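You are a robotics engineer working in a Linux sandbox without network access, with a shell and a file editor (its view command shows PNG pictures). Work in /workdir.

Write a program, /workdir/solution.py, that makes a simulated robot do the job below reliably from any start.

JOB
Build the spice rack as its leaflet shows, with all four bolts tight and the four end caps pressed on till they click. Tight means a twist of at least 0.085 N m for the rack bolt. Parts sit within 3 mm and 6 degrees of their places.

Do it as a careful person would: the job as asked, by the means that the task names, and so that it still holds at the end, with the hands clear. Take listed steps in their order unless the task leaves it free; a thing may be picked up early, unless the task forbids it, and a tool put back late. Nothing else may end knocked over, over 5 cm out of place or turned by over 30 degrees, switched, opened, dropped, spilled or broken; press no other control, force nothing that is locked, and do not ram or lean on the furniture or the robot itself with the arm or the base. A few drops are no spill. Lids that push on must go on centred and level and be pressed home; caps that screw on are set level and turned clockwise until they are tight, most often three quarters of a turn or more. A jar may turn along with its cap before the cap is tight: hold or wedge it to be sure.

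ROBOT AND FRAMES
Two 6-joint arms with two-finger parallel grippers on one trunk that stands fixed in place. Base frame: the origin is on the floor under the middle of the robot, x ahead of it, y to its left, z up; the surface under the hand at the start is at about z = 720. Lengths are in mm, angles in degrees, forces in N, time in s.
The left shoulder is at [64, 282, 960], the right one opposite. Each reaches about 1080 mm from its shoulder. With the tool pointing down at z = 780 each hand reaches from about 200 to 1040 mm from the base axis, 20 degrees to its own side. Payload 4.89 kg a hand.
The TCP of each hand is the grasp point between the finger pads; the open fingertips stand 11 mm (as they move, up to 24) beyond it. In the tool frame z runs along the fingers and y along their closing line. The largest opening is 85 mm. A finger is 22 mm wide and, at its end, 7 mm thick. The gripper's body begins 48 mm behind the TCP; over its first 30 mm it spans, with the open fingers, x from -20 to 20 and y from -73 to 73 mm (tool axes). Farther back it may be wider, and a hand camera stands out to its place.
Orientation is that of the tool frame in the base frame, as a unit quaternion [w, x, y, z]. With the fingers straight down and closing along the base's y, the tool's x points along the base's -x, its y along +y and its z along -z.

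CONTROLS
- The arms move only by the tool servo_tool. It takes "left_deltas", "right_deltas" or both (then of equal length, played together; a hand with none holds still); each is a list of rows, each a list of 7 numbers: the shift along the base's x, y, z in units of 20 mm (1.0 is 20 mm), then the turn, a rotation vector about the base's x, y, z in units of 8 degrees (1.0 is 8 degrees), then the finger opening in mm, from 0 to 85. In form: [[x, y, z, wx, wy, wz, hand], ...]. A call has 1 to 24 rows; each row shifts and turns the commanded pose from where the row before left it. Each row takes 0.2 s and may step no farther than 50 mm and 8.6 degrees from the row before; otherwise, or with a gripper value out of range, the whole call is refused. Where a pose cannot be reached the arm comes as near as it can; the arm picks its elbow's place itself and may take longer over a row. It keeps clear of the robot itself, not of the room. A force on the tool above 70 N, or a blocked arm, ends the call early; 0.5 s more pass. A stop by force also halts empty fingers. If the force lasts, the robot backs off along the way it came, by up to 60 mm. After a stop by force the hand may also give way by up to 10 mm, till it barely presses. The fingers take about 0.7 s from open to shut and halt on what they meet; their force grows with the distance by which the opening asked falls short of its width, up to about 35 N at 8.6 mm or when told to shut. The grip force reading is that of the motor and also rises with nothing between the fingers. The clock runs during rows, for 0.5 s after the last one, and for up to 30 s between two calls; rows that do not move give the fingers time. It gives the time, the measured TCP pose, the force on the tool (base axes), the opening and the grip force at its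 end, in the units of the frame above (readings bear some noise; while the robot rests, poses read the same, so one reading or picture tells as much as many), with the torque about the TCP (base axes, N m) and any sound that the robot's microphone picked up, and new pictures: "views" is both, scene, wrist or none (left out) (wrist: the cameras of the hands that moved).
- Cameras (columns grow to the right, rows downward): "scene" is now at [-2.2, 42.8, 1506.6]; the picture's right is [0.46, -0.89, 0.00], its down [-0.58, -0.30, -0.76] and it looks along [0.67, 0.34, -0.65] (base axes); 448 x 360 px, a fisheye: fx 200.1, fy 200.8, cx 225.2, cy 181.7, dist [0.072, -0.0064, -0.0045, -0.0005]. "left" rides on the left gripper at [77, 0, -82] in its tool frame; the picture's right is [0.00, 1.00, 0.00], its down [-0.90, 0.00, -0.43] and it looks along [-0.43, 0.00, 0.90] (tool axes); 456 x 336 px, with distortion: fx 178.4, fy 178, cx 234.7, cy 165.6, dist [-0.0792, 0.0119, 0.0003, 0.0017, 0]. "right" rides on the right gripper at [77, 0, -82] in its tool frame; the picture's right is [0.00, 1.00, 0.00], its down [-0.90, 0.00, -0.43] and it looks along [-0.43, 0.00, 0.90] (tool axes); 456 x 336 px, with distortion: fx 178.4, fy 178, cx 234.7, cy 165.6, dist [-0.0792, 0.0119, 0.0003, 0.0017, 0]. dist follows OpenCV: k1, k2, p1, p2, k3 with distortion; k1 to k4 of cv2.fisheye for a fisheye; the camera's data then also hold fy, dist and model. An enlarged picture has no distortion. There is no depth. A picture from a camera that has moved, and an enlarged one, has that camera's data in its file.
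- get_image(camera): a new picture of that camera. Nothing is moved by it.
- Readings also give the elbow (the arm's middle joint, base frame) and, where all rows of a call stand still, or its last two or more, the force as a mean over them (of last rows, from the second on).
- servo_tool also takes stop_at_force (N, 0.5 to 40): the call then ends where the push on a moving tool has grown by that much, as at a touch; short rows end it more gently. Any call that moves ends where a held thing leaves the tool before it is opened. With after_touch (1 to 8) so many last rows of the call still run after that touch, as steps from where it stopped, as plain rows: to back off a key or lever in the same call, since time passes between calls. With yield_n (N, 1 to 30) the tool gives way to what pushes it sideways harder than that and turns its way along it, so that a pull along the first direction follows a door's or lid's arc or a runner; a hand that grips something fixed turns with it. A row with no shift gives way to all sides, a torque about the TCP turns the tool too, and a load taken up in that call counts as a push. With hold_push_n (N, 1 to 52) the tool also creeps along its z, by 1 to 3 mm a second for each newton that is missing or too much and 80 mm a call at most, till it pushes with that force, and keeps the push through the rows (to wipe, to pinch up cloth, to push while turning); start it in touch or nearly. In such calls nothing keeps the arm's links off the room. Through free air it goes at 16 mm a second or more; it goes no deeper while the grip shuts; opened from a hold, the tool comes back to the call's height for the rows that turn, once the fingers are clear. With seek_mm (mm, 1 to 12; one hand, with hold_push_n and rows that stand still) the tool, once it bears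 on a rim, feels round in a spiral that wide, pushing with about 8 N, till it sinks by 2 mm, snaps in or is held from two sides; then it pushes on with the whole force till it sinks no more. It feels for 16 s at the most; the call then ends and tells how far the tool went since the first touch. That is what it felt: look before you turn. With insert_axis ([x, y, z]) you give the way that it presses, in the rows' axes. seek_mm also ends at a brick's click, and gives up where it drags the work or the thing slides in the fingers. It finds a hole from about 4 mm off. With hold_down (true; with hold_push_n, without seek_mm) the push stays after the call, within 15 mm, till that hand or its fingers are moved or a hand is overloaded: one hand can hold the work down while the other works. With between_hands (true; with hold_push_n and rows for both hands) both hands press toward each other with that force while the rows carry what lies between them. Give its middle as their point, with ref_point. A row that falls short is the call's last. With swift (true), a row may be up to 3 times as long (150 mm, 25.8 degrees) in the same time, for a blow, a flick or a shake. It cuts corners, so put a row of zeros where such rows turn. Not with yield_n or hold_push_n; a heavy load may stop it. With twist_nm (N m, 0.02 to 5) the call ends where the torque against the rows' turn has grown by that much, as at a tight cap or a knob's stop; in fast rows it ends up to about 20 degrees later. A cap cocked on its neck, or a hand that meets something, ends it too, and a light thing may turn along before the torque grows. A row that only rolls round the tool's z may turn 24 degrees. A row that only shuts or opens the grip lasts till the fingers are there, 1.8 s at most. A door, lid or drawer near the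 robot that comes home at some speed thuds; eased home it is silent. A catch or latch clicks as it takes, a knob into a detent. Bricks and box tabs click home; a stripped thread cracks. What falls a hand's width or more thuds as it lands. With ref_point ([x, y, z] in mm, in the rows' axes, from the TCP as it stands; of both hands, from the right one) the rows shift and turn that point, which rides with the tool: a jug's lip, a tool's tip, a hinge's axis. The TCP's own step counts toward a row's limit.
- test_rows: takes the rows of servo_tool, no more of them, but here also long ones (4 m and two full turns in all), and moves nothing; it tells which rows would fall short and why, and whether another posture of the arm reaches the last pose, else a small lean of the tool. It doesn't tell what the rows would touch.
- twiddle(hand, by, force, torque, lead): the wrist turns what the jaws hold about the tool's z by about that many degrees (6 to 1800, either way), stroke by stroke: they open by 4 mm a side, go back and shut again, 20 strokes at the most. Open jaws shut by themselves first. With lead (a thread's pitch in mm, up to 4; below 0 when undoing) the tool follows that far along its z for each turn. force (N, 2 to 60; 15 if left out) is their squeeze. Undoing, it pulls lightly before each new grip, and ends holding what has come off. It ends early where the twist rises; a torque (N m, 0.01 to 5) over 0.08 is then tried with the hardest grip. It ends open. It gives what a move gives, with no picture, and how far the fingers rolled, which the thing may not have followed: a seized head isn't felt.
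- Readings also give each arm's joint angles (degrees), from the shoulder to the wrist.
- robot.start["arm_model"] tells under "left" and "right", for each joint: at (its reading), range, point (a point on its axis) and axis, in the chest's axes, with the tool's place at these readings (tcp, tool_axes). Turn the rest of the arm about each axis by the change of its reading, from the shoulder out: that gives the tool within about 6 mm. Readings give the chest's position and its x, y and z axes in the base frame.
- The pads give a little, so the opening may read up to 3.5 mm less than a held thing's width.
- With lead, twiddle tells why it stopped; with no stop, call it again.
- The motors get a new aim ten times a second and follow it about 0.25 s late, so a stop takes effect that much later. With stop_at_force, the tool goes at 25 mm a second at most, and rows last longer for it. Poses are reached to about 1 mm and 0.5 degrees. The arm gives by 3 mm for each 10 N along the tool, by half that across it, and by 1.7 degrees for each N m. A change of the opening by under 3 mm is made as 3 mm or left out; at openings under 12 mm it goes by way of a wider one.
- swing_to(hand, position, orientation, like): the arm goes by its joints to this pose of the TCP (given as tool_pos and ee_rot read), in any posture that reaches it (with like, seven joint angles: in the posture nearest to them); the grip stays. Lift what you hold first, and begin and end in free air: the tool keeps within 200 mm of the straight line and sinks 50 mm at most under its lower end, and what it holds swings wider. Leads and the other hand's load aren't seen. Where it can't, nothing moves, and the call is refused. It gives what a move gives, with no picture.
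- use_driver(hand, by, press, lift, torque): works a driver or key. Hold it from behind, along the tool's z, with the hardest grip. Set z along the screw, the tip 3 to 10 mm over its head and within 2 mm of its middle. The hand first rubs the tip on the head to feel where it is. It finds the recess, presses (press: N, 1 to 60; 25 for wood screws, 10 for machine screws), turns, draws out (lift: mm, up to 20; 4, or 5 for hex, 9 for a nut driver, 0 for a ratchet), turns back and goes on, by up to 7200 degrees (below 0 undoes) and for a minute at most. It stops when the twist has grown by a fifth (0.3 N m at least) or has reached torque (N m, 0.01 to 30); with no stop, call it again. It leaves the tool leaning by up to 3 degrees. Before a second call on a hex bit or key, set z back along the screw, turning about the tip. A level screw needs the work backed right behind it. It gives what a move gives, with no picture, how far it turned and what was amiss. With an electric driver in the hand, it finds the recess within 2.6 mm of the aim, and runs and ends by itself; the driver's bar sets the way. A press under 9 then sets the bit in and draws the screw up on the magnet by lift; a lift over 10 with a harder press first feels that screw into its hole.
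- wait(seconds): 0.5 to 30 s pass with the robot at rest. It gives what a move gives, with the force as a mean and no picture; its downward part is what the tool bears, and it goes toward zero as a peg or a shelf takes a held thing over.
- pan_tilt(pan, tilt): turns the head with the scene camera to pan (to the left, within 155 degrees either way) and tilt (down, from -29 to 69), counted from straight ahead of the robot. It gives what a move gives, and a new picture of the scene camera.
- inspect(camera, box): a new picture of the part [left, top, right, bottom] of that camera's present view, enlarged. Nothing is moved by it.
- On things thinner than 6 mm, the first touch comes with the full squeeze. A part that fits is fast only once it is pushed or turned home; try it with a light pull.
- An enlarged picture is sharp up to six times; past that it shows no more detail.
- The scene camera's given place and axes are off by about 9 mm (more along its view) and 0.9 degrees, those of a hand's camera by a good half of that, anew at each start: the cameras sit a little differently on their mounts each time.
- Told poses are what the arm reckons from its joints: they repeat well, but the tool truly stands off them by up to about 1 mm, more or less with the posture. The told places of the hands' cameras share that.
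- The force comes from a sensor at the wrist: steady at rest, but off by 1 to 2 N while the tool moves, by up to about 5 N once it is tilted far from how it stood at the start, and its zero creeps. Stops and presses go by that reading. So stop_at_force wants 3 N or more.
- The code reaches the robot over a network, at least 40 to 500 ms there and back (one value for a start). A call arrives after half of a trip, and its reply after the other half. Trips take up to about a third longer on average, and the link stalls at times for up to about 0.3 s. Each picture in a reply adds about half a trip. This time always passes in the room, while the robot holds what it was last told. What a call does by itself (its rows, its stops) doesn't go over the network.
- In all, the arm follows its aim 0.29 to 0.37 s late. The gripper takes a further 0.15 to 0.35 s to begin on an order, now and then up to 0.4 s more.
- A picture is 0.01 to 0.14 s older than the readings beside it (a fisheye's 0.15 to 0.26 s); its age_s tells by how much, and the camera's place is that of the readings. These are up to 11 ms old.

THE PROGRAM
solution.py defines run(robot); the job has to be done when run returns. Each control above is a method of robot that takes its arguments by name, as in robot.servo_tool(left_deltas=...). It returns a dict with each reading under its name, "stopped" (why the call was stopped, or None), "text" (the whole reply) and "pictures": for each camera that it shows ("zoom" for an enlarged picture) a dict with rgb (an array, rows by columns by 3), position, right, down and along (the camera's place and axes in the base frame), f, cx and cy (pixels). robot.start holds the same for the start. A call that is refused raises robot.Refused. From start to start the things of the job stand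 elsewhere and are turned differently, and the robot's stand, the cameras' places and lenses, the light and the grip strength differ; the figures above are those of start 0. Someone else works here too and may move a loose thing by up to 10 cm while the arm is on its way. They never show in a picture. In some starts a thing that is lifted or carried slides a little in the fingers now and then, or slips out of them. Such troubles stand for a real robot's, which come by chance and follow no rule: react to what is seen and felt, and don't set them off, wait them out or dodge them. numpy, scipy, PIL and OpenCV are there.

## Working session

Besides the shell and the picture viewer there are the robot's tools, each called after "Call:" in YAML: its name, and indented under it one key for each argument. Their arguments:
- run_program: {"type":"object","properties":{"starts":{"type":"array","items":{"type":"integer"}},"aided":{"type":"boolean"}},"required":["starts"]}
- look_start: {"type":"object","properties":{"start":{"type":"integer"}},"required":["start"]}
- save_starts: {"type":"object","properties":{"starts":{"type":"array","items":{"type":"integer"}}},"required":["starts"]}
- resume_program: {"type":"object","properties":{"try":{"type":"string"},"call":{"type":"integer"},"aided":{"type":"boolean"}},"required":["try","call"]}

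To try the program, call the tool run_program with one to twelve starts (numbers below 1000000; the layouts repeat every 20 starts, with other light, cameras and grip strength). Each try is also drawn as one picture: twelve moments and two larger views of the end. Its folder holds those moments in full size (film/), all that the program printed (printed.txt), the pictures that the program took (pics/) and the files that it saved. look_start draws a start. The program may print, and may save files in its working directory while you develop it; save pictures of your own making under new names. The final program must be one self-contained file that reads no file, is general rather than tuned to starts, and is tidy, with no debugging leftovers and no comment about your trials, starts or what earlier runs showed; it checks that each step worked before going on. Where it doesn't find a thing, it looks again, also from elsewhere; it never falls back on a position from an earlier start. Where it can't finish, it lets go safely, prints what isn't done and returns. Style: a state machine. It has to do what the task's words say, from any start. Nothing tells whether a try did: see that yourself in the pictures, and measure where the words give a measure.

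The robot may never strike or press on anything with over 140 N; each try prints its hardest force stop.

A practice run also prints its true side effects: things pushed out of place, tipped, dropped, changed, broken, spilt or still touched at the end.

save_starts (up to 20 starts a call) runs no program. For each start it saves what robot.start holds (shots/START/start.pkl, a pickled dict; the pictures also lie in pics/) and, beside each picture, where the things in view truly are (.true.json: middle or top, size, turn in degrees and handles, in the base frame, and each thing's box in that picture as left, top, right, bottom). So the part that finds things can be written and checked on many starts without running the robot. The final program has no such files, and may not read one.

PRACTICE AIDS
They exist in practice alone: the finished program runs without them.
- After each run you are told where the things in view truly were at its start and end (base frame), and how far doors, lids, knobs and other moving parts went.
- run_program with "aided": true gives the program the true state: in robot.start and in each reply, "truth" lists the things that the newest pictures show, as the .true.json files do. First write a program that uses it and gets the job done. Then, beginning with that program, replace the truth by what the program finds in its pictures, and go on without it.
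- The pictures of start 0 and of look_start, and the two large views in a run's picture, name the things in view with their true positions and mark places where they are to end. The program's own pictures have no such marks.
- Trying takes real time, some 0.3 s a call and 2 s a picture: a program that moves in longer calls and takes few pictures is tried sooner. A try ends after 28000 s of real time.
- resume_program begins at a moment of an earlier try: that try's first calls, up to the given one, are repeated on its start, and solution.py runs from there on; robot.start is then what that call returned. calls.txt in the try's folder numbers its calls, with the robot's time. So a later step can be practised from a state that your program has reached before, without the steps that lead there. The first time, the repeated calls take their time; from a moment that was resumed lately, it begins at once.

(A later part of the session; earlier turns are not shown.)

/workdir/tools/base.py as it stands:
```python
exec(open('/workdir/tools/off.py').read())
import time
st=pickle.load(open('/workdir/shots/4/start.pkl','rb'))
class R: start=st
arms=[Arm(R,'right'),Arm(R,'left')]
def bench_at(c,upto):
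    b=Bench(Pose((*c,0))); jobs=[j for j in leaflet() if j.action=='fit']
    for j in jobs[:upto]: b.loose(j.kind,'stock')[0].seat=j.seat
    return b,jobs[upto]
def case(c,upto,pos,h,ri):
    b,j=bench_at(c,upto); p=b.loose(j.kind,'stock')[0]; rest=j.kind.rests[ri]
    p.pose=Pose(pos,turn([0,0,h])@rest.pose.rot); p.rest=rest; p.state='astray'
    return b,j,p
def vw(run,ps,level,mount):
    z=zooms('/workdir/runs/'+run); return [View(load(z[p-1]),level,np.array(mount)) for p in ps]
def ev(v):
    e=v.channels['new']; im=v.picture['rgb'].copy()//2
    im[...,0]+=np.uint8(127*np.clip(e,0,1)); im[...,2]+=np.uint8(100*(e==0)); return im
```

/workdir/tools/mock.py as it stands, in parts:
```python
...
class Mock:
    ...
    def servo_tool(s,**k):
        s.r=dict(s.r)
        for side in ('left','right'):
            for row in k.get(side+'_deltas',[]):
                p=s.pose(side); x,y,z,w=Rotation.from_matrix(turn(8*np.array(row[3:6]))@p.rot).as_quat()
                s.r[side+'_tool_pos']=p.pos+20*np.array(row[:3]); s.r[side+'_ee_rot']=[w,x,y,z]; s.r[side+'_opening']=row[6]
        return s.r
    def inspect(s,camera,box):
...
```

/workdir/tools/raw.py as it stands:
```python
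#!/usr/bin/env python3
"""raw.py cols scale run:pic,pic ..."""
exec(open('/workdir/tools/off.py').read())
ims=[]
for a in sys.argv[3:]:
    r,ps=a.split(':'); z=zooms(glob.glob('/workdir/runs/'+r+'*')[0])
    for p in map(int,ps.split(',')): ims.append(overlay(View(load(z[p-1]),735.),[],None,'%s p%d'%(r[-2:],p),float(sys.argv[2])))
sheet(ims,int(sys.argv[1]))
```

```bash
cd /workdir && cat src/2_pictures.py && cat tools/loc.py
```

```text
# ---------------------------------------------------------------- pictures

# For a channel: which percentile over the board gives its bare tone, and by how much a part is higher than that.
TONES = {"dark": (5, 0.24), "wood": (50, 0.15), "teal": (50, 0.15)}


def camera_pose(picture):
    return Pose(picture["position"], np.stack([picture[k] for k in ("right", "down", "along")], 1))


class View:
    """An undistorted picture with its camera, corrected by the measured mounting error."""

    def __init__(self, picture, level, mount=np.zeros(6), fingers=()):
        self.picture, self.fingers = picture, fingers
        self.camera = camera_pose(picture).shifted(z=-level) @ nudge(mount)
        self.f = picture["f"]
        self.centre = np.array([picture["cx"], picture["cy"]]) - 0.5
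        self.size = np.array(picture["rgb"].shape[1::-1])
        self.channels = {}
        self.scale = 1.0  # pixels a mm

    def project(self, points):
        local = (np.asarray(points, float) - self.camera.pos) @ self.camera.rot
        return self.centre + self.f * local[..., :2] / np.maximum(local[..., 2:], 1.0)

    def on_level(self, pixels, z):
        """Where the rays of these pixels meet the level z."""
        flat = (np.asarray(pixels, float) - self.centre) / self.f
        rays = np.concatenate([flat, np.ones_like(flat[..., :1])], -1) @ self.camera.rot.T
        return self.camera.pos + rays * ((z - self.camera.pos[2]) / rays[..., 2:])

    def shows(self, points, margin=4):
        pixels = self.project(points)
        return np.all((pixels > margin) & (pixels < self.size - 1 - margin), -1)

    def channel(self, name):
        """One number a pixel that is high on light, dark, wooden, teal or glinting things."""
        if not self.channels:
            r, g, b = np.moveaxis(np.sqrt(self.picture["rgb"].astype(np.float32) + 8) / 16, 2, 0)
            light = (r + g + b) / 3
            glints = cv2.GaussianBlur(np.abs(light - cv2.GaussianBlur(light, (0, 0), 2)), (0, 0), 1.5)
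            self.channels = {"light": light, "dark": -light, "wood": 2 * (r - b), "teal": g + b - 2 * r,
                             "glint": 4 * glints}
        return self.channels[name]

    def discount(self, name, scenery, ground, tones, middle):
        """Blank out a channel on the known things that are high in it, and mark what else stands out as "new".

        scenery holds the corners and the channel of each known piece, from low to high. tones holds the channels of
        the bare board, and is renewed where points of the ground show. middle is the place that is looked at.
        """
        self.scale = self.f / np.linalg.norm(middle - self.camera.pos)
        alike, hidden = np.zeros((2, *self.size[::-1]), np.uint8)
        for corners, look in [*scenery, *((finger, name) for finger in self.fingers)]:
            hull = cv2.convexHull(np.int32(self.project(corners).round()))
            cv2.fillConvexPoly(alike, hull, int(look in (name, "print")))
            cv2.fillConvexPoly(hidden, hull, 1)
        columns, rows = np.int32(self.project(ground[self.shows(ground)])).T
        bare = hidden[rows, columns] == 0
        if bare.sum() > 30:
            for key, (percent, _) in TONES.items():
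                tones[key] = np.percentile(self.channel(key)[rows, columns][bare], percent)
        if name == "glint":
            excess = (self.steel(tones) - 0.035) / 0.07
        else:
            excess = (self.channel(name) - tones[name] - TONES[name][1]) / 0.06
        known = self.morph(alike, cv2.MORPH_DILATE, 4) > 0
        self.channels["new"] = np.pad((np.clip(excess, -1, 1) * ~known)[1:-1, 1:-1], 1)
        self.channel(name)[known] = np.nan

    def morph(self, image, operation, size):
        side = 2 * round(size * self.scale / 2) + 1
        return cv2.morphologyEx(image, operation, np.ones((side, side)))

    def steel(self, tones):
        """High on narrow grey things that glint or lie on wood."""
        light, wood, teal = (cv2.GaussianBlur(self.channel(name), (0, 0), 0.8) for name in ("light", "wood", "teal"))
        ridges = self.morph(light, cv2.MORPH_CLOSE, 7) - self.morph(light, cv2.MORPH_OPEN, 7)
        grey = (wood < tones["wood"] + 0.22) & (teal < tones["teal"] + 0.18) & (light > 0.5)
        return self.morph(grey * np.maximum(ridges, 0.6 * self.morph(wood, cv2.MORPH_BLACKHAT, 11)), cv2.MORPH_OPEN, 1.5)

    def at(self, name, pixels):
        return cv2.remap(self.channel(name), pixels.astype(np.float32), None, cv2.INTER_LINEAR,
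                         borderMode=cv2.BORDER_REPLICATE)

    def sample(self, name, points):
        """The channel at these points; its median where they are out of the picture."""
        return np.where(self.shows(points, 0), self.at(name, self.project(points)), np.median(self.channel(name)))


def plane_grid(half_x, half_y, cell):
    """Points of the plane z = 0: rows run along x, columns along y."""
    nx, ny = int(round(half_x / cell)), int(round(half_y / cell))
    x, y = np.mgrid[-nx:nx + 1, -ny:ny + 1] * cell
    return np.stack([x, y, np.zeros_like(x)], -1)


def likeness(image, pattern, window, floor=0.02):
    """Correlation (-1 to 1) of a pattern within its window, damped where the image is flat."""
    weight = (window / window.sum()).astype(np.float32)
    pattern = pattern - (pattern * weight).sum()
    pattern = (pattern * weight / math.sqrt((pattern ** 2 * weight).sum())).astype(np.float32)
    image = image - image.mean()
    mean = cv2.matchTemplate(image, weight, cv2.TM_CCORR)
    spread = cv2.matchTemplate(image * image, weight, cv2.TM_CCORR) - mean ** 2
    return cv2.matchTemplate(image, pattern, cv2.TM_CCORR) / np.sqrt(np.maximum(spread, 0) + floor ** 2)


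def peak(scores):
    """Offset of the highest score from the middle, in cells, and the score."""
    index = np.array(np.unravel_index(scores.argmax(), scores.shape))
    offset = index - (np.array(scores.shape) - 1) / 2
    for axis, step in enumerate(np.eye(2, dtype=int)):
        if 0 < index[axis] < scores.shape[axis] - 1:
            low, top, high = (scores[tuple(index + k * step)] for k in (-1, 0, 1))
            offset[axis] += (low - high) / min(2 * (low - 2 * top + high), -1e-9)
    return offset, float(scores.max())


class Solid:
    """A convex piece that is higher (sign 1) or lower (-1) in a channel than what lies behind it."""

    def __init__(self, corners, channel, sign=1):
        self.corners, self.channel, self.sign = np.array(corners, float), channel, sign

    def like(self, other):
        return (self.channel, self.sign) == (other.channel, other.sign)

    def outline(self, view, pose):
        """Points of the outline in the piece's frame, their pixels and their inward normals in the picture."""
        pixels = view.project(pose(self.corners))
        starts = cv2.convexHull(pixels.astype(np.float32), returnPoints=False).ravel()
        ends = np.roll(starts, -1)
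        sides = self.corners[ends] - self.corners[starts]
        counts = np.clip(np.linalg.norm(sides, axis=1) / 1.2, 1, 28).astype(int)
        side = np.repeat(np.arange(len(sides)), counts)
        shares = np.concatenate([(np.arange(count) + 0.5) / count for count in counts])
        points = self.corners[starts][side] + shares[:, None] * sides[side]
        normals = (pixels[ends] - pixels[starts])[side, ::-1] * (-1, 1)
        return points, view.project(pose(points)), normals / np.linalg.norm(normals, axis=1, keepdims=True)

    def contrast(self, view, pixels, normals, width):
        """The step across the outline at these pixels; on glinting steel any step in colour counts as well."""
        def step(name, offsets=(-1, -0.4, 0.4, 1)):
            return sum(np.sign(offset) / 2 * view.at(name, pixels + offset * width * normals) for offset in offsets)

        if self.channel == "glint":
            return np.hypot(step("light"), step("wood")) + np.maximum(step("glint", (-3, 2)), 0)
        return self.sign * step(self.channel)


def disc(x, y, z, radius, sign):
    return Solid(circles((radius, z)) + (x, y, 0), "light", sign)


def corners_of(solids):
    return np.concatenate([solid.corners for solid in solids])


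def middle_of(solids):
    corners = corners_of(solids)
    return (corners.min(0) + corners.max(0)) / 2


def search_pattern(view, solids, guess, reach, turns):
    """Poses on the guess's level at which the picture is like the solids seen from above, with scores, best first."""
    cell = 0.5 if reach <= 45 else 1.0
    middle = guess(middle_of(solids))
    pieces = [(guess(solid.corners) - middle) / cell for solid in solids]
    span = np.linalg.norm(np.concatenate(pieces)[:, :2], axis=1).max()
    rim, count, first = round(3.5 / cell), round(reach / cell), solids[0]
    half = math.ceil(span) + rim
    image = first.sign * view.sample(first.channel, middle + plane_grid(half + count, half + count, 1) * cell)
    best, angles = np.full((2, 2 * count + 1, 2 * count + 1), -1.0)
    for angle in np.linspace(-turns, turns, 2 * math.ceil(math.radians(turns) * span / 2) + 1):
        pattern = np.zeros((2 * half + 1, 2 * half + 1), np.uint8)
        for solid, piece in zip(solids, pieces):
            hull = cv2.convexHull(np.rint((Pose(yaw=angle)(piece)[:, 1::-1] + half) * 16).astype(np.int32))
            cv2.fillConvexPoly(pattern, hull, 255 * solid.like(first), cv2.LINE_8, 4)
        window = cv2.dilate(pattern, cv2.getStructuringElement(cv2.MORPH_ELLIPSE, (2 * rim + 1, 2 * rim + 1)))
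        scores = likeness(image, pattern, window > 0)
        angles[scores > best] = angle
        best = np.maximum(best, scores)
    found = []
    for _ in range(6):
        i, j = np.unravel_index(best.argmax(), best.shape)
        pose = guess.turned(middle, (0, 0, angles[i, j])).shifted((i - count) * cell, (j - count) * cell)
        found.append((pose, float(best[i, j])))
        along = pose.rot[1::-1, 0] * max(0.0, span - 50 / cell)
        cv2.line(best, np.int32((j, i) - along), np.int32((j, i) + along), -1.0, round(24 / cell))
    return found


def edges_of(view, solids, pose):
    """For each solid, those points of its outline that the picture shows and no like solid covers."""
    outlines = [solid.outline(view, pose) for solid in solids]
    for solid, (points, pixels, normals) in zip(solids, outlines):
        free = view.shows(pose(points))
        for other, (_, rim, inward) in zip(solids, outlines):
            if other is not solid and other.like(solid):
                free &= ((pixels - 2 * normals) @ inward.T < (rim * inward).sum(1)).any(1)
        if free.any():
            yield solid, points[free], pixels[free], normals[free]


@dataclass
class Fit:
    pose: Pose
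    share: float = 0.0    # of the outline that lies on edges
    score: float = 0.0


def fit_outline(views, solids, guess, reach, finest=0.03):
    """The pose near the guess at which the outlines of the solids lie on edges in the pictures.

    reach gives how far to search, for three shifts and three turns in level axes with x along the part,
    or as one length by which any of them may move the outline.
    """
    axes = Pose(guess(middle_of(solids)), yaw=guess.heading)
    local = axes.inverse() @ guess
    levers = [np.linalg.norm(np.delete(local(corners_of(solids)), k, 1), axis=1).max() for k in range(3)]
    unit = np.r_[1, 1, 1, np.degrees(1 / np.array(levers))]
    reach = reach * unit if np.isscalar(reach) else np.array(reach, float)
    free = np.flatnonzero(reach)
    unit, reach = unit[free], reach[free]
    values, step, fit = np.zeros(6), 1.2, Fit(guess)
    while np.prod(2 * (counts := np.ceil(reach / unit / step)) + 1) > 9000:
        step *= 1.15
    while step > finest:
        trials = np.stack(np.meshgrid(*(np.arange(-n, n + 1) for n in counts)), -1).reshape(-1, len(free)) * step * unit
        nudged = [axes @ nudge(values + 0.1 * np.eye(6)[k]) @ local for k in free]
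        steps = []
        for view in views:
            for solid, points, pixels, normals in edges_of(view, solids, fit.pose):
                slopes = np.array([view.project(pose(points)) - pixels for pose in nudged]) / 0.1
                scale = view.f / np.linalg.norm(fit.pose(points) - view.camera.pos, axis=1, keepdims=True)
                width = np.maximum(1.3 * max(step, 0.3) * scale, 1.5)
                steps.append(solid.contrast(view, pixels + np.tensordot(trials, slopes, 1), normals, width))
        if not steps:
            return Fit(guess)
        steps = np.concatenate(steps, 1)
        scores = np.arcsinh(np.nan_to_num(steps, nan=0.04) / 0.05).mean(1)
        best = np.argmax(scores - 0.03 * (((values[free] + trials) / reach) ** 2).sum(1))
        values[free] += trials[best]
        share = (steps[best] > 0.03).sum() / max(np.isfinite(steps[best]).sum(), 0.3 * steps.shape[1])
        fit = Fit(axes @ nudge(values) @ local, float(share), float(scores[best]))
        step, counts = step / 1.7, np.full(len(free), 3 if len(free) < 4 else 2 if len(free) < 6 else 1)
    return fit


def fit_region(views, boxes, core, bounds):
    """The pose, within one of the bounds on place and angles, at which the boxes cover what is new in the pictures.

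    The points of the core are to lie on nothing else, and not under the table.
    """
    pixels = [np.argwhere(view.channel("new") > 0.5)[:, ::-1] for view in views]
    eyes = np.concatenate([np.tile(view.camera.pos, (len(new), 1)) for view, new in zip(views, pixels)])
    ends = np.concatenate([view.on_level(new, 0) for view, new in zip(views, pixels)])
    near = np.linalg.norm(ends[:, :2] - np.mean(bounds[0][:2], 1), axis=1) < 330
    chosen = np.random.default_rng(0).permutation(np.flatnonzero(near))[:150]
    eyes, rays = eyes[chosen], ends[chosen] - eyes[chosen]

    def newness(rots, places):
        return np.array([view.at("new", view.project(core @ rots.transpose(0, 2, 1) + places)) for view in views])

    def cost(values):
        rots, places = angles_turn(values[3:].T), values[:3].T[:, None]
        starts, rates = ((eyes - places) @ rots).T, 1 / (rays @ rots).T
        covered = False
        for box in boxes:
            a, b = ((corner[:, None, None] - starts) * rates for corner in (box[0], box[-1]))
            covered |= np.minimum(a, b).max(0) < np.maximum(a, b).min(0)
        new, lowest = newness(rots, places), (rots[:, 2] @ core.T).min(1) + values[2]
        return -covered.mean(0) - np.minimum(new, 0.3 * new).mean((0, 2)) - 0.01 * np.minimum(lowest, 0)

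    if len(chosen) < 150:
        return Fit(Pose())
    best = min((differential_evolution(cost, limits, maxiter=120, tol=0.003, seed=seed, polish=False,
                                       updating="deferred", vectorized=True) for seed, limits in enumerate(4 * bounds)),
               key=lambda result: result.fun)
    pose = Pose(best.x[:3], angles_turn(best.x[3:]))
    return Fit(pose, float(np.sort(newness(pose.rot[None], pose.pos).mean((1, 2)))[-2:].mean()))


def find_blobs(views, middle, reach, size, allowed):
    """Allowed points round the middle at which something new of this size shows in most pictures, the clearest first."""
    spacing = 4 if reach > 20 else 1
    flat = plane_grid(reach, reach, spacing).reshape(-1, 1, 3)
    grid = middle + flat + np.arange(-min(reach, 30), min(2 * reach, 170), spacing)[:, None] * (0, 0, 1)
    votes = []
    for view in views:
        view.channels["blobs"] = cv2.GaussianBlur(np.maximum(view.channel("new"), 0), (0, 0), 0.3 * size * view.scale)
        votes.append(view.at("blobs", view.project(grid)) * view.shows(grid))
    scores = (np.sort(votes, 0)[-3:].min(0) + np.mean(votes, 0)).ravel() / 2
    points = grid.reshape(-1, 3)[np.argsort(-scores)[:(scores > 0.25).sum()]]
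    points = points[allowed(points)]
    while len(points):
        yield points[0]
        points = points[np.linalg.norm((points - points[0]) * (1, 1, 0.4), axis=1) > 1.5 * size]


class Spot:
    """A round mark: between two radii it is higher (sign 1) or lower (-1) in a channel than around."""

    def __init__(self, channel, sign, inner, outer, window):
        self.channel, self.sign = channel, sign
        self.inner, self.outer, self.window = inner, outer, window

    def solids(self, marks):
        edges = [(self.outer, self.sign), (self.inner, -self.sign)]
        return [Solid(circles((radius, 0)) + mark, self.channel, sign)
                for mark in marks for radius, sign in edges if radius]

    def find(self, view, pose, reach):
        """The mark's middle, within reach of the pose in its xy plane, or None."""
        if not view.shows(pose(plane_grid(self.outer, self.outer, self.outer))).all():
            return None
        cell = 0.25
        radius = np.linalg.norm(plane_grid(self.window, self.window, cell), axis=-1)
        pattern = np.clip((self.outer - radius) / cell + 0.5, 0, 1)
        if self.inner:
            pattern *= np.clip((radius - self.inner) / cell + 0.5, 0, 1)
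        image = view.sample(self.channel, pose(plane_grid(reach + self.window, reach + self.window, cell)))
        offset, score = peak(likeness(image, self.sign * pattern, radius <= self.window))
        if score < 0.55 or np.abs(offset).max() * cell > reach - 0.2:
            return None
        return pose([*offset * cell, 0])

    def sightings(self, view, marks, pose, reach=2.0):
        """Pairs of a mark and where it is seen, for the marks that are seen."""
        seen = [(mark, self.find(view, pose @ Pose(mark), reach)) for mark in marks]
        return [(np.array(mark, float), point) for mark, point in seen if point is not None]


def fit_marks(pairs, pose):
    """The pose, shifted and turned on its level, that lays the marks on their sightings, and the mean miss."""
    marks, points = (np.array(side) for side in zip(*pairs))

    def misses(v):
        return ((pose @ Pose((v[0], v[1], 0), yaw=v[2]))(marks) - points)[:, :2].ravel()

    v = least_squares(lambda v: np.r_[misses(v), 0.01 * v], np.zeros(3), loss="soft_l1", f_scale=0.3).x
    return pose @ Pose((v[0], v[1], 0), yaw=v[2]), float(np.sqrt(np.mean(misses(v) ** 2)))


"""loc.py RUN:pic ... : replay locate (+identify with I=1), sheet of evidence"""
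exec(open('/workdir/tools/base.py').read())
def replay(run,p):
    r=next(r for r in recs(glob.glob('/workdir/runs/'+run)[0]) if r.get('locate') and r['pics'][-1]==p)
    b=Bench(Pose(*r['board'])); b.rack=Pose(*r['rack'])
    for q,(pose,home,seat,state) in zip(b.parts,r['parts']): q.pose,q.home,q.seat,q.state=Pose(*pose),Pose(*home),seat and Pose(*seat),state
    V=views_of(r)
    for v,f in zip(V,r['fingers']): v.fingers=f
    return r,b,b.parts[r['part']],V
if __name__=='__main__':
    ims=[]; S=float(os.environ.get('S',.7))
    for a in sys.argv[1:]:
        run,ps=a.split(':')
        for p in map(int,ps.split(',')):
            r,b,part,V=replay(run,p); t=time.time(); k=part.kind
            f=b.locate(part,V,r['tones'],r['middle'],r['reach']); out='%s p%d %s -> %s'%(run,p,k.name,[(q.pos.round().tolist(),q.angles.round().tolist()) for q in f]); fit=None
            if f and os.environ.get('I'):
                fit,rest=b.identify(part,V,f[0]); mid={'slat':-7,'side frame':-42,'upper shelf':3.3,'bolt':-8.5,'guard rod':0,'end cap':-9.3}[k.name]; c=fit.pose((0,0,mid))+(0,0,735)
                T=min(r['truths'],key=lambda t:np.linalg.norm(t['centre']-c),default=None)
                out+='\n     %s %s rest %s %.2f/%.2f'%(fit.pose.pos.round(1),fit.pose.angles.round(),rest and k.rests.index(rest),fit.score,fit.share)+(' T-d %s tilt %s'%((T['centre']-c).round(1),T['tilt']) if T else '')
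            print(out,'%.0fs'%(time.time()-t),flush=True)
            for v in V:
                im=ev(v) if not os.environ.get('RAW') else (255*(v.picture['rgb']/255.)**.7).astype(np.uint8)
                if fit and rest:
                    for _,_,px,_ in edges_of(v,rest.outline,fit.pose):
                        for u in px: cv2.circle(im,(int(u[0]),int(u[1])),1,(0,255,0),-1)
                elif f and not k.small:
                    for u in v.project(f[0](k.core-k.centre)): cv2.circle(im,(int(u[0]),int(u[1])),1,(0,255,0),-1)
                for q in f if k.small else (): cv2.circle(im,tuple(int(u) for u in v.project(q.pos)),int(12*v.scale),(255,255,0),1)
                ims.append(cv2.resize(im,None,fx=S,fy=S,interpolation=cv2.INTER_AREA))
            cv2.putText(ims[-len(V)],'%s p%d'%(run[-2:],p),(2,12),0,.42,(255,255,0)); ims+=[ims[-1]*0]*(4-len(V))
    sheet(ims,4)
```

```bash
cd /workdir && python3 tools/loc.py 034_start6:208 034_start8:183,252
```

```text
034_start6 p208 guard rod -> [] 9s
034_start8 p183 guard rod -> [] 9s
034_start8 p252 guard rod -> [([712.0, 80.0, 155.0], [130.0, 1.0, 90.0])] 8s
```

View /tmp/m.png

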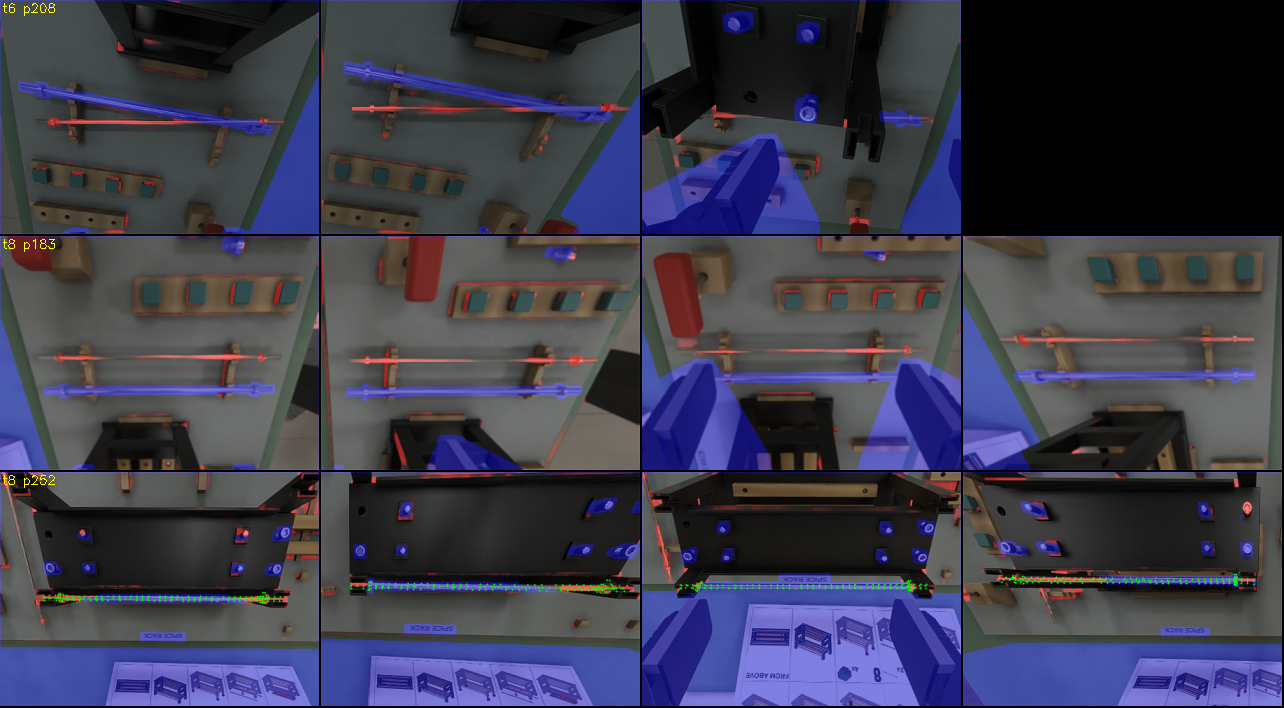

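```bash
cd /workdir && grep -l seek_mm -r old src notes* *.py 2>/dev/null | head; grep -v "settled\|find_missing\|share 1.00\|rack True\|locate\|  at \[\|identify\|JOB" runs/034_start17/log.txt | cut -c1-140 | awk '/DROP bolt/{f=1} f && $1<1085' | head -60
```

```text
 366 #197 DROP bolt row 5 of 21 [ 525.62 -313.63  240.41]
 368 #198 TROUBLE in carry dropped on purpose
 396 #217   examine p60 False [ 584. -333.   29.] cpu 8
 474 #271   examine p87 True [ 611.5 -360.4    6.6] [77.  0. -6.] rest 1 T-d [ 0.7  0.1 -0.7] yaw -18.0 tilt 77 cpu 13
 474 #271   plan right o20 c0 y84 t0 s376 y45 t0 s333 rest 1 [ 654.64 -385.78    6.2 ] h45.05 cpu 15
 507 #285     feel True gap 0.7 o 9.6 F [0.4, -0.3, 1.0] T [0.04, 0.06, 0.01]
 529 #299   examine p93 True [ 653.9 -385.9    6.6] [ 77.   0. -45.] rest 1 T-d [ 0.2  0.  -0.7] yaw -58.0 tilt 77 cpu 19
 529 #299   plan right o20 c0 y-135 t52 s459 y0 t25 s613 rest 0 [ 499.79 -385.06   28.5 ] h0.05 cpu 19
 568 #314     feel True gap -0.2 o 9.6 F [1.5, -0.4, 0.0] T [0.09, 0.18, -0.01]
 582 #322   plan right o18 c0 y0 t0 s491 y-0 t0 s88 cpu 20
 596 #328   hold p97 [-0.37  0.   -0.  ] share 0.82 raw [-0.37  0.   -0.  ] T-d [0.1 0.6 0.9] yaw 40.0 tilt 0
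 601 #331     feel True gap -0.1 o 9.6 F [0.4, -0.1, 0.6] T [0.0, 0.08, 0.02]
 613 #341   plan right o18 c0 y0 t0 s455 y0 t0 s114 cpu 20
 625 #346     ['heard: thud']
 625 #346 DROP bolt row 6 of 20 [ 559.52 -269.43  239.1 ]
 627 #347 TROUBLE in carry dropped on purpose
 667 #376   examine p115 True [ 546.5 -141.4    6.6] [77.  0. 25.] rest 1 T-d [ 0.1 -0.1 -0.7] yaw 12.0 tilt 77 cpu 24
 667 #376   plan right o21 c42 y-15 t0 s370 y-40 t0 s375 rest 1 [ 540.28 -146.26    6.63] h0.05 cpu 28
 697 #388     feel True gap 0.0 o 9.9 F [0.8, 0.3, 0.4] T [-0.03, 0.07, 0.01]
 713 #398   examine p119 True [ 546.4 -146.5    6.6] [77.  0. 43.] rest 1 T-d [ 0.3  0.5 -0.7] yaw 32.0 tilt 77 cpu 31
 713 #398   plan right o20 c43 y-0 t0 s378 y-43 t0 s376 rest 1 [ 540.28 -146.26    6.63] h0.05 cpu 35
 745 #411     feel True gap -0.3 o 9.9 F [0.8, 0.5, 0.5] T [-0.04, 0.07, 0.03]
 760 #421   examine p123 True [ 546.4 -146.8    6.6] [77.  0. 40.] rest 1 T-d [-0.1  0.4 -0.7] yaw 28.0 tilt 77 cpu 39
 760 #421   plan right o21 c42 y0 t0 s374 y-40 t0 s375 rest 1 [ 540.28 -146.26    6.63] h0.05 cpu 43
 787 #430     feel True gap -0.5 o 9.6 F [0.7, -0.3, 0.7] T [0.05, 0.04, 0.03]
 802 #440   examine p127 True [ 547.8 -147.3    3.4] [77.  0. 43.] rest 1 T-d [-0.1  1.3  2.5] yaw 34.0 tilt 77 cpu 46
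 802 #440   plan right o20 c52 y0 t0 s374 y-43 t0 s375 rest 1 [ 540.28 -146.26    6.63] h0.05 cpu 51
 833 #450     feel True gap -3.6 o 9.6 F [0.7, -0.2, 0.5] T [0.03, 0.09, 0.04]
 848 #460   examine p131 True [ 545.  -145.7    6.6] [77. -0. 43.] rest 1 T-d [-0.4  0.7 -0.7] yaw 32.0 tilt 77 cpu 55
 848 #460   plan right o20 c43 y0 t0 s378 y-43 t0 s376 rest 1 [ 540.28 -146.26    6.63] h0.05 cpu 58
 874 #468     feel True gap -0.4 o 9.9 F [0.3, 0.4, 0.9] T [-0.06, 0.01, 0.04]
 889 #478   examine p135 True [ 546.2 -146.4    6.6] [77. -0. 41.] rest 1 T-d [ 0.2  0.1 -0.7] yaw 29.0 tilt 77 cpu 62
 889 #478   plan right o22 c43 y15 t0 s374 y-26 t0 s374 rest 1 [ 540.28 -146.26    6.63] h0.05 cpu 65
 920 #491     feel True gap -0.4 o 9.6 F [0.6, 0.2, 0.4] T [-0.02, 0.08, 0.02]
 935 #501   examine p139 True [ 549.4 -144.9    6.6] [77.  0. 62.] rest 1 T-d [-0.1  0.1 -0.7] yaw 50.0 tilt 77 cpu 69
 935 #501   plan right o20 c0 y-28 t0 s371 y135 t0 s377 rest 1 [ 534.42 -134.18    6.2 ] h135.05 cpu 72
 972 #515     feel True gap 0.2 o 9.6 F [0.2, 0.2, 1.0] T [-0.02, 0.03, 0.02]
 990 #526   examine p143 True [ 533.9 -133.6    6.6] [  77.    0. -137.] rest 1 T-d [ 0.4  0.6 -0.7] yaw -148.0 tilt 77 cpu 75
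 990 #526   plan right o20 c0 y133 t52 s381 y0 t25 s575 rest 0 [ 534.78 -384.96   28.5 ] h0.05 cpu 76
1009 #532     ['heard: thud']
1009 #532     STOP stopped in row 8 (right hand): the held thing left the tool; the commanded pose is now the measured one
1009 #532 TROUBLE in carry the part left the fingers
1036 #550   examine p151 True [ 505.3 -114.5    6.6] [  77.    0. -135.] rest 1 T-d [-0.2  0.3 -0.7] yaw 33.0 tilt 77 cpu 79
1036 #550   plan right o20 c0 y135 t52 s389 y0 t25 s575 rest 0 [ 534.78 -384.96   28.5 ] h0.05 cpu 79
1076 #567     feel True gap -0.7 o 8.3 F [2.1, -0.4, 0.0] T [0.08, 0.1, 0.01]
```

```bash
cd /workdir && grep -v "settled\|find_missing\|rack True\|locate\|  at \[\|identify\|JOB" runs/034_start3/log.txt | cut -c1-140 | awk '/DROP bolt/{f=1} f' | head -75
```

```text
 408 #200 DROP bolt row 6 of 20 [ 631.08 -206.1   241.6 ]
 410 #201 TROUBLE in carry dropped on purpose
 421 #205   measure bolt p52 [0.21 0.03 0.  ] h0.00 share 1.00 T-d [-0.5 -0.4  0.5] yaw -90.0 tilt 0
 424 #207   measure bolt p53 [-0.05  0.16  0.  ] h0.00 share 1.00 T-d [-0.2 -0.5  0.5] yaw -90.0 tilt 0
 460 #231   examine p65 False [ 657. -180.   21.] cpu 12
 473 #237   examine p68 False [ 657. -200.   13.] cpu 12
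 496 #251   examine p75 True [ 630.1 -225.8    6.6] [77.  0. -1.] rest 1 T-d [-0.3 -0.5 -0.7] yaw -142.0 tilt 77 cpu 14
 496 #251   plan right o15 c56 y75 t0 s333 y31 t0 s290 rest 1 [ 635.54 -124.08    6.63] h-44.92 cpu 20
 527 #260     feel True gap 0.2 o 9.6 F [0.1, 0.0, 1.2] T [0.04, 0.02, -0.02]
 543 #270   examine p79 True [ 633.9 -123.9    6.6] [ 77.   0. -61.] rest 1 T-d [-0.1 -0.1 -0.7] yaw 160.0 tilt 77 cpu 23
 552 #271   plan left o20 c0 y-151 t52 s166 y0 t25 s59 rest 0 [ 599.56 -334.24   28.5 ] h0.08 cpu 23
 589 #286     feel True gap -2.5 o 8.5 F [0.0, 1.2, 2.1] T [-0.12, 0.16, -0.12]
 604 #294   measure bolt p82 [0.6  0.61 0.  ] h0.00 share 1.00 T-d [-0.2 -1.4  0.5] yaw -29.0 tilt 0
 604 #294   plan left o18 c0 y-45 t6 s23 y0 t6 s169 cpu 24
 623 #303   hold p83 [-0.   -0.    1.76] share 0.91 raw [-0.   -0.    1.76] T-d [ 1.3  0.1 -1.3] yaw 28.0 tilt 2
 630 #307     feel True gap 1.8 o 8.5 F [-0.3, 0.3, 1.4] T [-0.05, -0.07, -0.04]
 632 #309   hold p84 [-0.8 -0.   0. ] share 0.84 raw [-0.8 -0.   0. ] T-d [ 1.8  0.5 -1.5] yaw 29.0 tilt 0
 640 #314     feel True gap 6.5 o 8.5 F [-0.7, 0.1, 1.7] T [-0.03, -0.06, -0.03]
 642 #316   hold p85 [0.43 0.   0.  ] share 0.75 raw [0.43 0.   0.  ] T-d [ 1.3 -0.2 -1.6] yaw 29.0 tilt 1
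 647 #318     feel True gap 1.8 o 8.5 F [0.1, 0.2, 1.4] T [-0.07, 0.01, 0.0]
 648 #320   hold p86 [ 0.08 -0.    0.  ] share 0.64 raw [ 0.08 -0.    0.  ] T-d [ 1.7  0.1 -1.1] yaw 29.0 tilt 1
 659 #326     feel True gap 1.9 o 8.5 F [0.1, 0.4, 1.7] T [-0.04, 0.0, -0.04]
 660 #328   hold p87 [-0.79 -0.    0.  ] share 0.88 raw [-0.79 -0.    0.  ] T-d [ 1.4  0.  -1.2] yaw 29.0 tilt 1
 669 #333     feel True gap 1.9 o 8.9 F [-0.5, 0.8, 1.5] T [-0.04, -0.07, -0.03]
 671 #335   hold p88 [-0.46  0.    0.  ] share 0.86 raw [-0.46  0.    0.  ] T-d [ 2.2  0.  -1.6] yaw 29.0 tilt 1
 677 #338     feel True gap 3.9 o 8.9 F [-0.6, 0.8, 1.7] T [-0.11, -0.03, -0.02]
 678 #340   hold p89 [-0.38  0.   -0.  ] share 0.80 raw [-0.38  0.   -0.  ] T-d [ 2.   0.1 -1.7] yaw 29.0 tilt 0
 683 #342     feel True gap 1.7 o 8.9 F [-0.1, 0.5, 1.4] T [-0.06, -0.04, -0.05]
 685 #343 TROUBLE in insert the bolt does not go into its place
 698 #349     feel True gap 1.9 o 8.5 F [-1.0, 0.3, 1.7] T [-0.07, -0.03, -0.02]
 713 #357   measure bolt p92 [ 0.   -0.76  0.  ] h0.00 share 1.00 T-d [-0.2 -1.6  0.5] yaw -16.0 tilt 0
 713 #357   plan left o18 c0 y-45 t6 s23 y0 t6 s169 cpu 24
 734 #367   hold p93 [ 1.43 -0.   -0.  ] share 0.88 raw [ 1.43 -0.   -0.  ] T-d [-0.7 -0.6  0.5] yaw 30.0 tilt 2
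 743 #372     feel True gap -0.0 o 8.5 F [0.3, 0.1, 1.8] T [-0.05, -0.05, -0.02]
 748 #376   measure bolt p94 [0.76 0.21 0.  ] h0.00 share 1.00 T-d [ 0.1 -1.  -0.1] yaw 30.0 tilt 0
 766 #383   measure bolt p97 [-0.26  0.23  0.  ] h0.00 share 1.00 T-d [-0.2 -0.6  0.5] yaw -90.0 tilt 0
 766 #383   plan right o18 c0 y0 t6 s374 y15 t6 s33 cpu 24
 784 #392     ['heard: thud']
 784 #392 DROP bolt row 5 of 20 [ 651.01 -259.62  241.02]
 786 #393 TROUBLE in carry dropped on purpose
 790 #396   measure bolt p98 [0.31 0.05 0.  ] h0.00 share 1.00 T-d [-0.5 -0.6  0.5] yaw -90.0 tilt 0
 794 #398   measure bolt p99 [0.16 0.   0.  ] h0.00 share 1.00 T-d [-0.4 -0.4  0.5] yaw -90.0 tilt 0
 829 #420   examine p110 True [ 669.9 -233.3    6.6] [  77.    0. -158.] rest 1 T-d [-0.  -0.  -0.7] yaw -17.0 tilt 77 cpu 27
 829 #420   plan right o20 c0 y-68 t0 s291 y-90 t0 s300 rest 1 [ 609.93 -111.42    6.2 ] h-89.92 cpu 30
 864 #435     feel True gap 0.3 o 9.6 F [0.0, 0.3, 1.0] T [0.0, 0.02, -0.02]
 883 #445   examine p114 True [ 609.8 -111.4    6.6] [  77.   -0. -180.] rest 1 T-d [-0.9 -0.4 -0.7] yaw -40.0 tilt 77 cpu 33
 883 #445   plan right o20 c0 y90 t52 s163 y0 t25 s462 rest 0 [ 635.19 -334.4    28.5 ] h0.08 cpu 33
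 918 #458     feel True gap -0.6 o 8.9 F [-0.9, -0.1, -0.6] T [0.06, -0.15, 0.02]
 933 #466   measure bolt p117 [-0.09  0.38  0.  ] h0.00 share 1.00 T-d [-1.1 -1.   0.5] yaw -150.0 tilt 0
 933 #466   plan right o18 c0 y0 t6 s374 y15 t6 s33 cpu 34
 950 #474   hold p118 [ 0.77  0.   -0.  ] share 0.79 raw [ 0.77  0.   -0.  ] T-d [-1.2 -0.2  0.2] yaw -135.0 tilt 1
 960 #480     feel True gap 1.3 o 8.9 F [2.4, 0.0, -1.7] T [0.02, -0.08, -0.02]
 961 #482   hold p119 [ 0.01  0.01 -3.65] share 0.82 raw [ 0.01  0.01 -3.65] T-d [-3.  -0.5  2.7] yaw -134.0 tilt 1
 972 #488     feel True gap 2.4 o 8.9 F [-0.2, -0.1, 1.5] T [0.04, 0.03, 0.01]
 974 #490   hold p120 [-0.03  0.    0.  ] share 0.82 raw [-0.03  0.    0.  ] T-d [-2.8 -1.5  3.3] yaw -133.0 tilt 1
 980 #493     feel True gap 2.3 o 8.9 F [-0.1, -0.1, 0.8] T [0.03, 0.01, -0.03]
 982 #495   hold p121 [ 0.16 -0.    0.  ] share 0.80 raw [ 0.16 -0.    0.  ] T-d [-3.2 -1.1  3.1] yaw -134.0 tilt 0
 986 #497     feel True gap 2.1 o 8.5 F [-0.4, -0.1, 1.0] T [0.02, -0.02, -0.02]
 988 #499   hold p122 [-0.51 -0.    0.  ] share 0.77 raw [-0.51 -0.    0.  ] T-d [-3.  -1.5  3.4] yaw -134.0 tilt 1
 998 #505     feel True gap 2.4 o 8.5 F [0.0, -0.2, 0.1] T [0.08, -0.02, -0.02]
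1000 #507   hold p123 [ 0.03  0.   -0.  ] share 0.84 raw [ 0.03  0.   -0.  ] T-d [-2.6 -0.9  2.7] yaw -134.0 tilt 1
1006 #509     feel True gap -3.0 o 8.5 F [-0.1, -0.2, 0.5] T [0.04, 0.02, -0.03]
1011 #513   measure bolt p124 [0.19 0.23 0.  ] h-0.00 share 1.00 T-d [-0.2 -0.7 -0.1] yaw -134.0 tilt 0
1018 #516   touch -0.03
1028 #523   measure bolt p127 [-0.14 -0.28  0.  ] h0.00 share 1.00 T-d [-0.4 -0.3  0.5] yaw -90.0 tilt 0
1028 #523   plan right o18 c0 y0 t0 s312 y0 t0 s121 cpu 34
1040 #528 DROP bolt row 1 of 14 [ 670.37 -334.69  170.21]
1042 #529 TROUBLE in carry dropped on purpose
1046 #532   measure bolt p128 [0.08 0.06 0.  ] h0.00 share 1.00 T-d [-0.5 -0.5  0.5] yaw -90.0 tilt 0
1073 #548   examine p136 True [ 679.6 -292.3    6.6] [ 77.   0. 178.] rest 1 T-d [-0.3 -0.4 -0.7] yaw -42.0 tilt 77 cpu 38
1073 #548   plan right o14 c60 y-105 t20 s256 y77 t20 s247 rest 1 [ 760.25 -335.73    6.63] h0.08 cpu 42
1114 #562     feel True gap -0.1 o 8.5 F [0.9, -0.9, 0.3] T [0.13, 0.08, 0.03]
1122 #566   measure bolt p137 [0.06 0.15 0.  ] h0.00 share 1.00 T-d [-0.5 -0.6  0.5] yaw -90.0 tilt 0
1135 #574   examine p141 True [ 758.1 -333.2    6.6] [ 77.   0. -16.] rest 1 T-d [-0.4 -0.8 -0.7] yaw 150.0 tilt 77 cpu 46
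1135 #574   plan right o20 c0 y-106 t52 s278 y0 t25 s426 rest 0 [ 670.37 -334.69   28.5 ] h0.08 cpu 46
```

```bash
cd /workdir && cat > solution.py <<'EOF'
import numpy as np, re
def run(robot):
    S='right'; rep=robot.start; home=np.array(rep[S+'_tool_pos']); aim=home.copy(); seat=home-(0,0,30.5)
    def go(p,step=10,**k):
        nonlocal aim,rep
        d=np.array(p)-aim; n=max(1,int(np.ceil(np.linalg.norm(d)/step)))
        rows=[[*(d/n/20),0,0,0,0]]*n+[[0]*7]*(not k)
        rep=robot.servo_tool(right_deltas=np.array(rows,float).tolist(),**k)
        aim=np.array(rep[S+'_tool_pos']) if rep['stopped'] else np.array(p,float)
    def show(tag):
        print(tag,'t%.1f'%rep['time'],(np.array(rep[S+'_tool_pos'])-seat).round(1),'F',rep[S+'_ft_force'],'o',rep[S+'_opening'],'|',(rep['stopped'] or '')[:230] if 'seek' in tag else bool(rep['stopped']),re.findall('heard.*',rep['text']))
    def truth():
        r=robot.inspect(camera=S,box=[180,130,290,211])
        print('   ',[(t['name'][-5:],t['centre'],t['tilt']) for t in r['truth'] if t['name'] in('rack bolt','upper shelf') and t['centre'][2]>800])
    show('start'); truth()
    for dx,dy in ((2.5,0),(0,-2),(-1.2,0),(-3,1.5),(0,0),(1,1)):
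        go(seat+(dx,dy,20)); go(seat+(dx,dy,10))
        go(seat+(dx,dy,-10),1.5,stop_at_force=5); show('feel %s %s'%(dx,dy))
        rep=robot.servo_tool(right_deltas=[[0]*7]*2,hold_push_n=9,seek_mm=4); aim=np.array(rep[S+'_tool_pos']); show('  seek')
        if dx==2.5: print(rep['text'][:700])
        truth()
        go(aim+(0,0,9),1.5,stop_at_force=3); show('  lift')
        if rep['stopped']: truth(); break
EOF
```

```text
(no output)
```

Call:
resume_program:
  try: "034_start17"
  call: 328
  aided: true

```text
start 17: the program ran to its end; ended at 620 s after 8 calls; force stops 0; side effects: sr cap0 on the floor; sr bolt0 is still touched; picture: runs/035_start17/film.png
truly, at the start (base frame, mm): bamboo slat middle [495.0, 275.0, 748.0], turned -90.0 degrees; bamboo slat middle [531.0, 275.0, 748.0], turned -90.0 degrees; bamboo slat middle [567.0, 275.0, 748.0], turned -90.0 degrees; bamboo slat middle [603.0, 275.0, 748.0], turned -90.0 degrees; bamboo slat middle [639.0, 275.0, 748.0], turned -90.0 degrees; side frame middle [732.0, 330.0, 815.0], turned -90.0 degrees; guard rod middle [640.0, -220.0, 754.0], turned 0.0 degrees; side frame middle [732.0, 240.0, 815.0], turned -90.0 degrees; guard rod middle [640.0, -260.0, 754.0], turned 0.0 degrees; upper shelf middle [520.0, -20.0, 755.0], turned -90.0 degrees; rack bolt middle [500.0, -385.0, 749.0], turned -90.0 degrees; end cap middle [505.0, -322.0, 748.0], turned -90.0 degrees; rack bolt middle [535.0, -385.0, 749.0], turned -90.0 degrees; end cap middle [553.0, -322.0, 748.0], turned -90.0 degrees; end cap middle [601.0, -322.0, 748.0], turned -90.0 degrees; rack bolt middle [605.0, -385.0, 749.0], turned -90.0 degrees
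truly, at the end (base frame, mm): bamboo slat middle [694.0, -19.0, 755.0], turned -90.0 degrees; bamboo slat middle [661.0, -19.0, 755.0], turned -90.0 degrees; bamboo slat middle [626.0, -19.0, 755.0], turned -90.0 degrees; bamboo slat middle [603.0, 275.0, 748.0], turned -90.0 degrees; bamboo slat middle [639.0, 275.0, 748.0], turned -90.0 degrees; side frame middle [660.0, -155.0, 823.0], turned -90.0 degrees; guard rod middle [640.0, -220.0, 754.0], turned 0.0 degrees; side frame middle [661.0, 114.0, 824.0], turned -90.0 degrees; guard rod middle [640.0, -260.0, 754.0], turned 0.0 degrees; upper shelf middle [661.0, -21.0, 872.0], turned -90.0 degrees; rack bolt middle [680.0, 113.0, 872.0], turned 29.0 degrees; end cap middle [578.0, -327.0, 10.0], turned -42.0 degrees; end cap middle [553.0, -322.0, 748.0], turned -90.0 degrees; end cap middle [601.0, -322.0, 748.0], turned -90.0 degrees; end cap middle [649.0, -322.0, 748.0], turned -90.0 degrees; spice rack base middle [660.0, -19.0, 750.0], turned -90.0 degrees
start t595.8 [ 0.   0.  30.5] F [0.5, 0.1, 0.6] o 9.6 | False []
    [('shelf', [660.0, -19.0, 871.0], 0), (' bolt', [678.0, 116.0, 902.0], 0)]
feel 2.5 0 t600.5 [1.1 0.2 0.9] F [0.1, 0.1, -2.1] o 8.8 | True []
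  seek t617.8 [ 2.9 -3.1  2.4] F [-3.1, 1.0, 5.6] o 8.3 |  []
time: 617.8
left_tool_pos: [378.8, 640.1, 1050.3]
left_ee_rot: [0.0, -0.001, 1.0, 0.002]
left_ft_force: [-0.1, 0.0, 0.3]
left_mean force: [0.1, -0.03, 0.49]
left_torque: [0.0, -0.02, 0.0]
left_opening: 0.0
left_grasp_force: 24.2
left_joint angles: [-54.8, -16.6, 0.0, 117.7, 101.2, 90.1, -54.7]
left_elbow: [-3.9, 317.0, 1367.0]
right_tool_pos: [681.2, 112.2, 900.2]
right_ee_rot: [-0.001, 0.004, 1.0, 0.002]
right_ft_force: [-3.1, 1.0, 5.6]
right_mean force: [-1.1, -0.29, 8.05]
right_torque: [0.06, 0.06, -0.01]
right_opening: 8.3
right_grasp_force: 29.4
right_joint angles: [31.1, 50.0, 0.0, 53.4, 103.4, 89.8, 31.6]
right_elbow: [335.0, -246.1, 1233.1]
right joints allow a turn about the tool's 
    [('shelf', [662.0, -22.0, 872.0], 0), (' bolt', [680.0, 113.0, 872.0], 2)]
  lift t619.5 [ 2.5 -3.2  2.4] F [-1.0, 0.7, -0.7] o 8.3 | True []
    [('shelf', [661.0, -21.0, 872.0], 0), (' bolt', [680.0, 113.0, 872.0], 2)]
```

```bash
cd /workdir && cat > solution.py <<'EOF'
import numpy as np, re
def run(robot):
    S='right'; rep=robot.start; home=np.array(rep[S+'_tool_pos']); aim=home.copy(); seat=home-(0,0,30.5)
    def go(p,step=10,**k):
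        nonlocal aim,rep
        d=np.array(p)-aim; n=max(1,int(np.ceil(np.linalg.norm(d)/step)))
        rows=[[*(d/n/20),0,0,0,0]]*n+[[0]*7]*(not k)
        rep=robot.servo_tool(right_deltas=np.array(rows,float).tolist(),**k)
        aim=np.array(rep[S+'_tool_pos']) if rep['stopped'] else np.array(p,float)
    def show(tag):
        print(tag,(np.array(rep[S+'_tool_pos'])-seat).round(1),'F',rep[S+'_ft_force'],'o',rep[S+'_opening'],'|',bool(rep['stopped']),re.findall('heard.*',rep['text']))
    def truth():
        r=robot.inspect(camera=S,box=[180,130,290,211])
        print('   ',[(t['name'][-5:],t['centre'],t['tilt']) for t in r['truth'] if t['name'] in('rack bolt','upper shelf') and t['centre'][2]>800])
    for dx,dy in ((0,0),(0,0),(1,0),(-1,0),(0,1),(0,-1),(-2,0),(0,2),(0,-2),(2,0),(0,0)):
        go(seat+(dx,dy,20)); go(seat+(dx,dy,10)); show('above %s %s'%(dx,dy))
        go(seat+(dx,dy,-10),1.5,stop_at_force=6); show('  feel')
        go(aim+(0,0,9),1.5,stop_at_force=3); show('  lift')
        if rep['stopped']: truth(); break
    truth()
EOF
```

```text
(no output)
```

Call:
resume_program:
  try: "034_start17"
  call: 328
  aided: true

```text
start 17: the program ran to its end; ended at 603 s after 6 calls; force stops 0; side effects: sr cap0 on the floor; sr bolt0 is still touched; picture: runs/036_start17/film.png
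truly, at the start (base frame, mm): bamboo slat middle [495.0, 275.0, 748.0], turned -90.0 degrees; bamboo slat middle [531.0, 275.0, 748.0], turned -90.0 degrees; bamboo slat middle [567.0, 275.0, 748.0], turned -90.0 degrees; bamboo slat middle [603.0, 275.0, 748.0], turned -90.0 degrees; bamboo slat middle [639.0, 275.0, 748.0], turned -90.0 degrees; side frame middle [732.0, 330.0, 815.0], turned -90.0 degrees; guard rod middle [640.0, -220.0, 754.0], turned 0.0 degrees; side frame middle [732.0, 240.0, 815.0], turned -90.0 degrees; guard rod middle [640.0, -260.0, 754.0], turned 0.0 degrees; upper shelf middle [520.0, -20.0, 755.0], turned -90.0 degrees; rack bolt middle [500.0, -385.0, 749.0], turned -90.0 degrees; end cap middle [505.0, -322.0, 748.0], turned -90.0 degrees; rack bolt middle [535.0, -385.0, 749.0], turned -90.0 degrees; end cap middle [553.0, -322.0, 748.0], turned -90.0 degrees; end cap middle [601.0, -322.0, 748.0], turned -90.0 degrees; rack bolt middle [605.0, -385.0, 749.0], turned -90.0 degrees
truly, at the end (base frame, mm): bamboo slat middle [694.0, -20.0, 755.0], turned -90.0 degrees; bamboo slat middle [661.0, -20.0, 755.0], turned -90.0 degrees; bamboo slat middle [626.0, -20.0, 755.0], turned -90.0 degrees; bamboo slat middle [603.0, 275.0, 748.0], turned -90.0 degrees; bamboo slat middle [639.0, 275.0, 748.0], turned -90.0 degrees; side frame middle [660.0, -155.0, 823.0], turned -90.0 degrees; side frame middle [660.0, 115.0, 823.0], turned -90.0 degrees; upper shelf middle [660.0, -19.0, 871.0], turned -90.0 degrees; rack bolt middle [678.0, 115.0, 872.0], turned 40.0 degrees; spice rack base middle [660.0, -20.0, 750.0], turned -90.0 degrees; spice rack board middle [640.0, -20.0, 747.0], turned -90.0 degrees; spice rack leaflet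 middle [982.0, -44.0, 853.0], turned -92.0 degrees
above 0 0 [-0.2  0.1 10. ] F [0.5, 0.3, 0.5] o 9.6 | False []
  feel [ 0.  -0.6  0.2] F [0.8, -0.1, 1.3] o 9.6 | True []
  lift [ 0.  -0.6  0.5] F [1.0, 0.3, -0.2] o 9.6 | True []
    [('shelf', [660.0, -19.0, 871.0], 0), (' bolt', [678.0, 115.0, 872.0], 0)]
    [('shelf', [660.0, -19.0, 871.0], 0), (' bolt', [678.0, 115.0, 872.0], 0)]
```

```bash
cd /workdir && python3 tools/raw.py 4 0.75 034_start17:50,54,55,56,58,64,84,90
```

```text
(no output)
```

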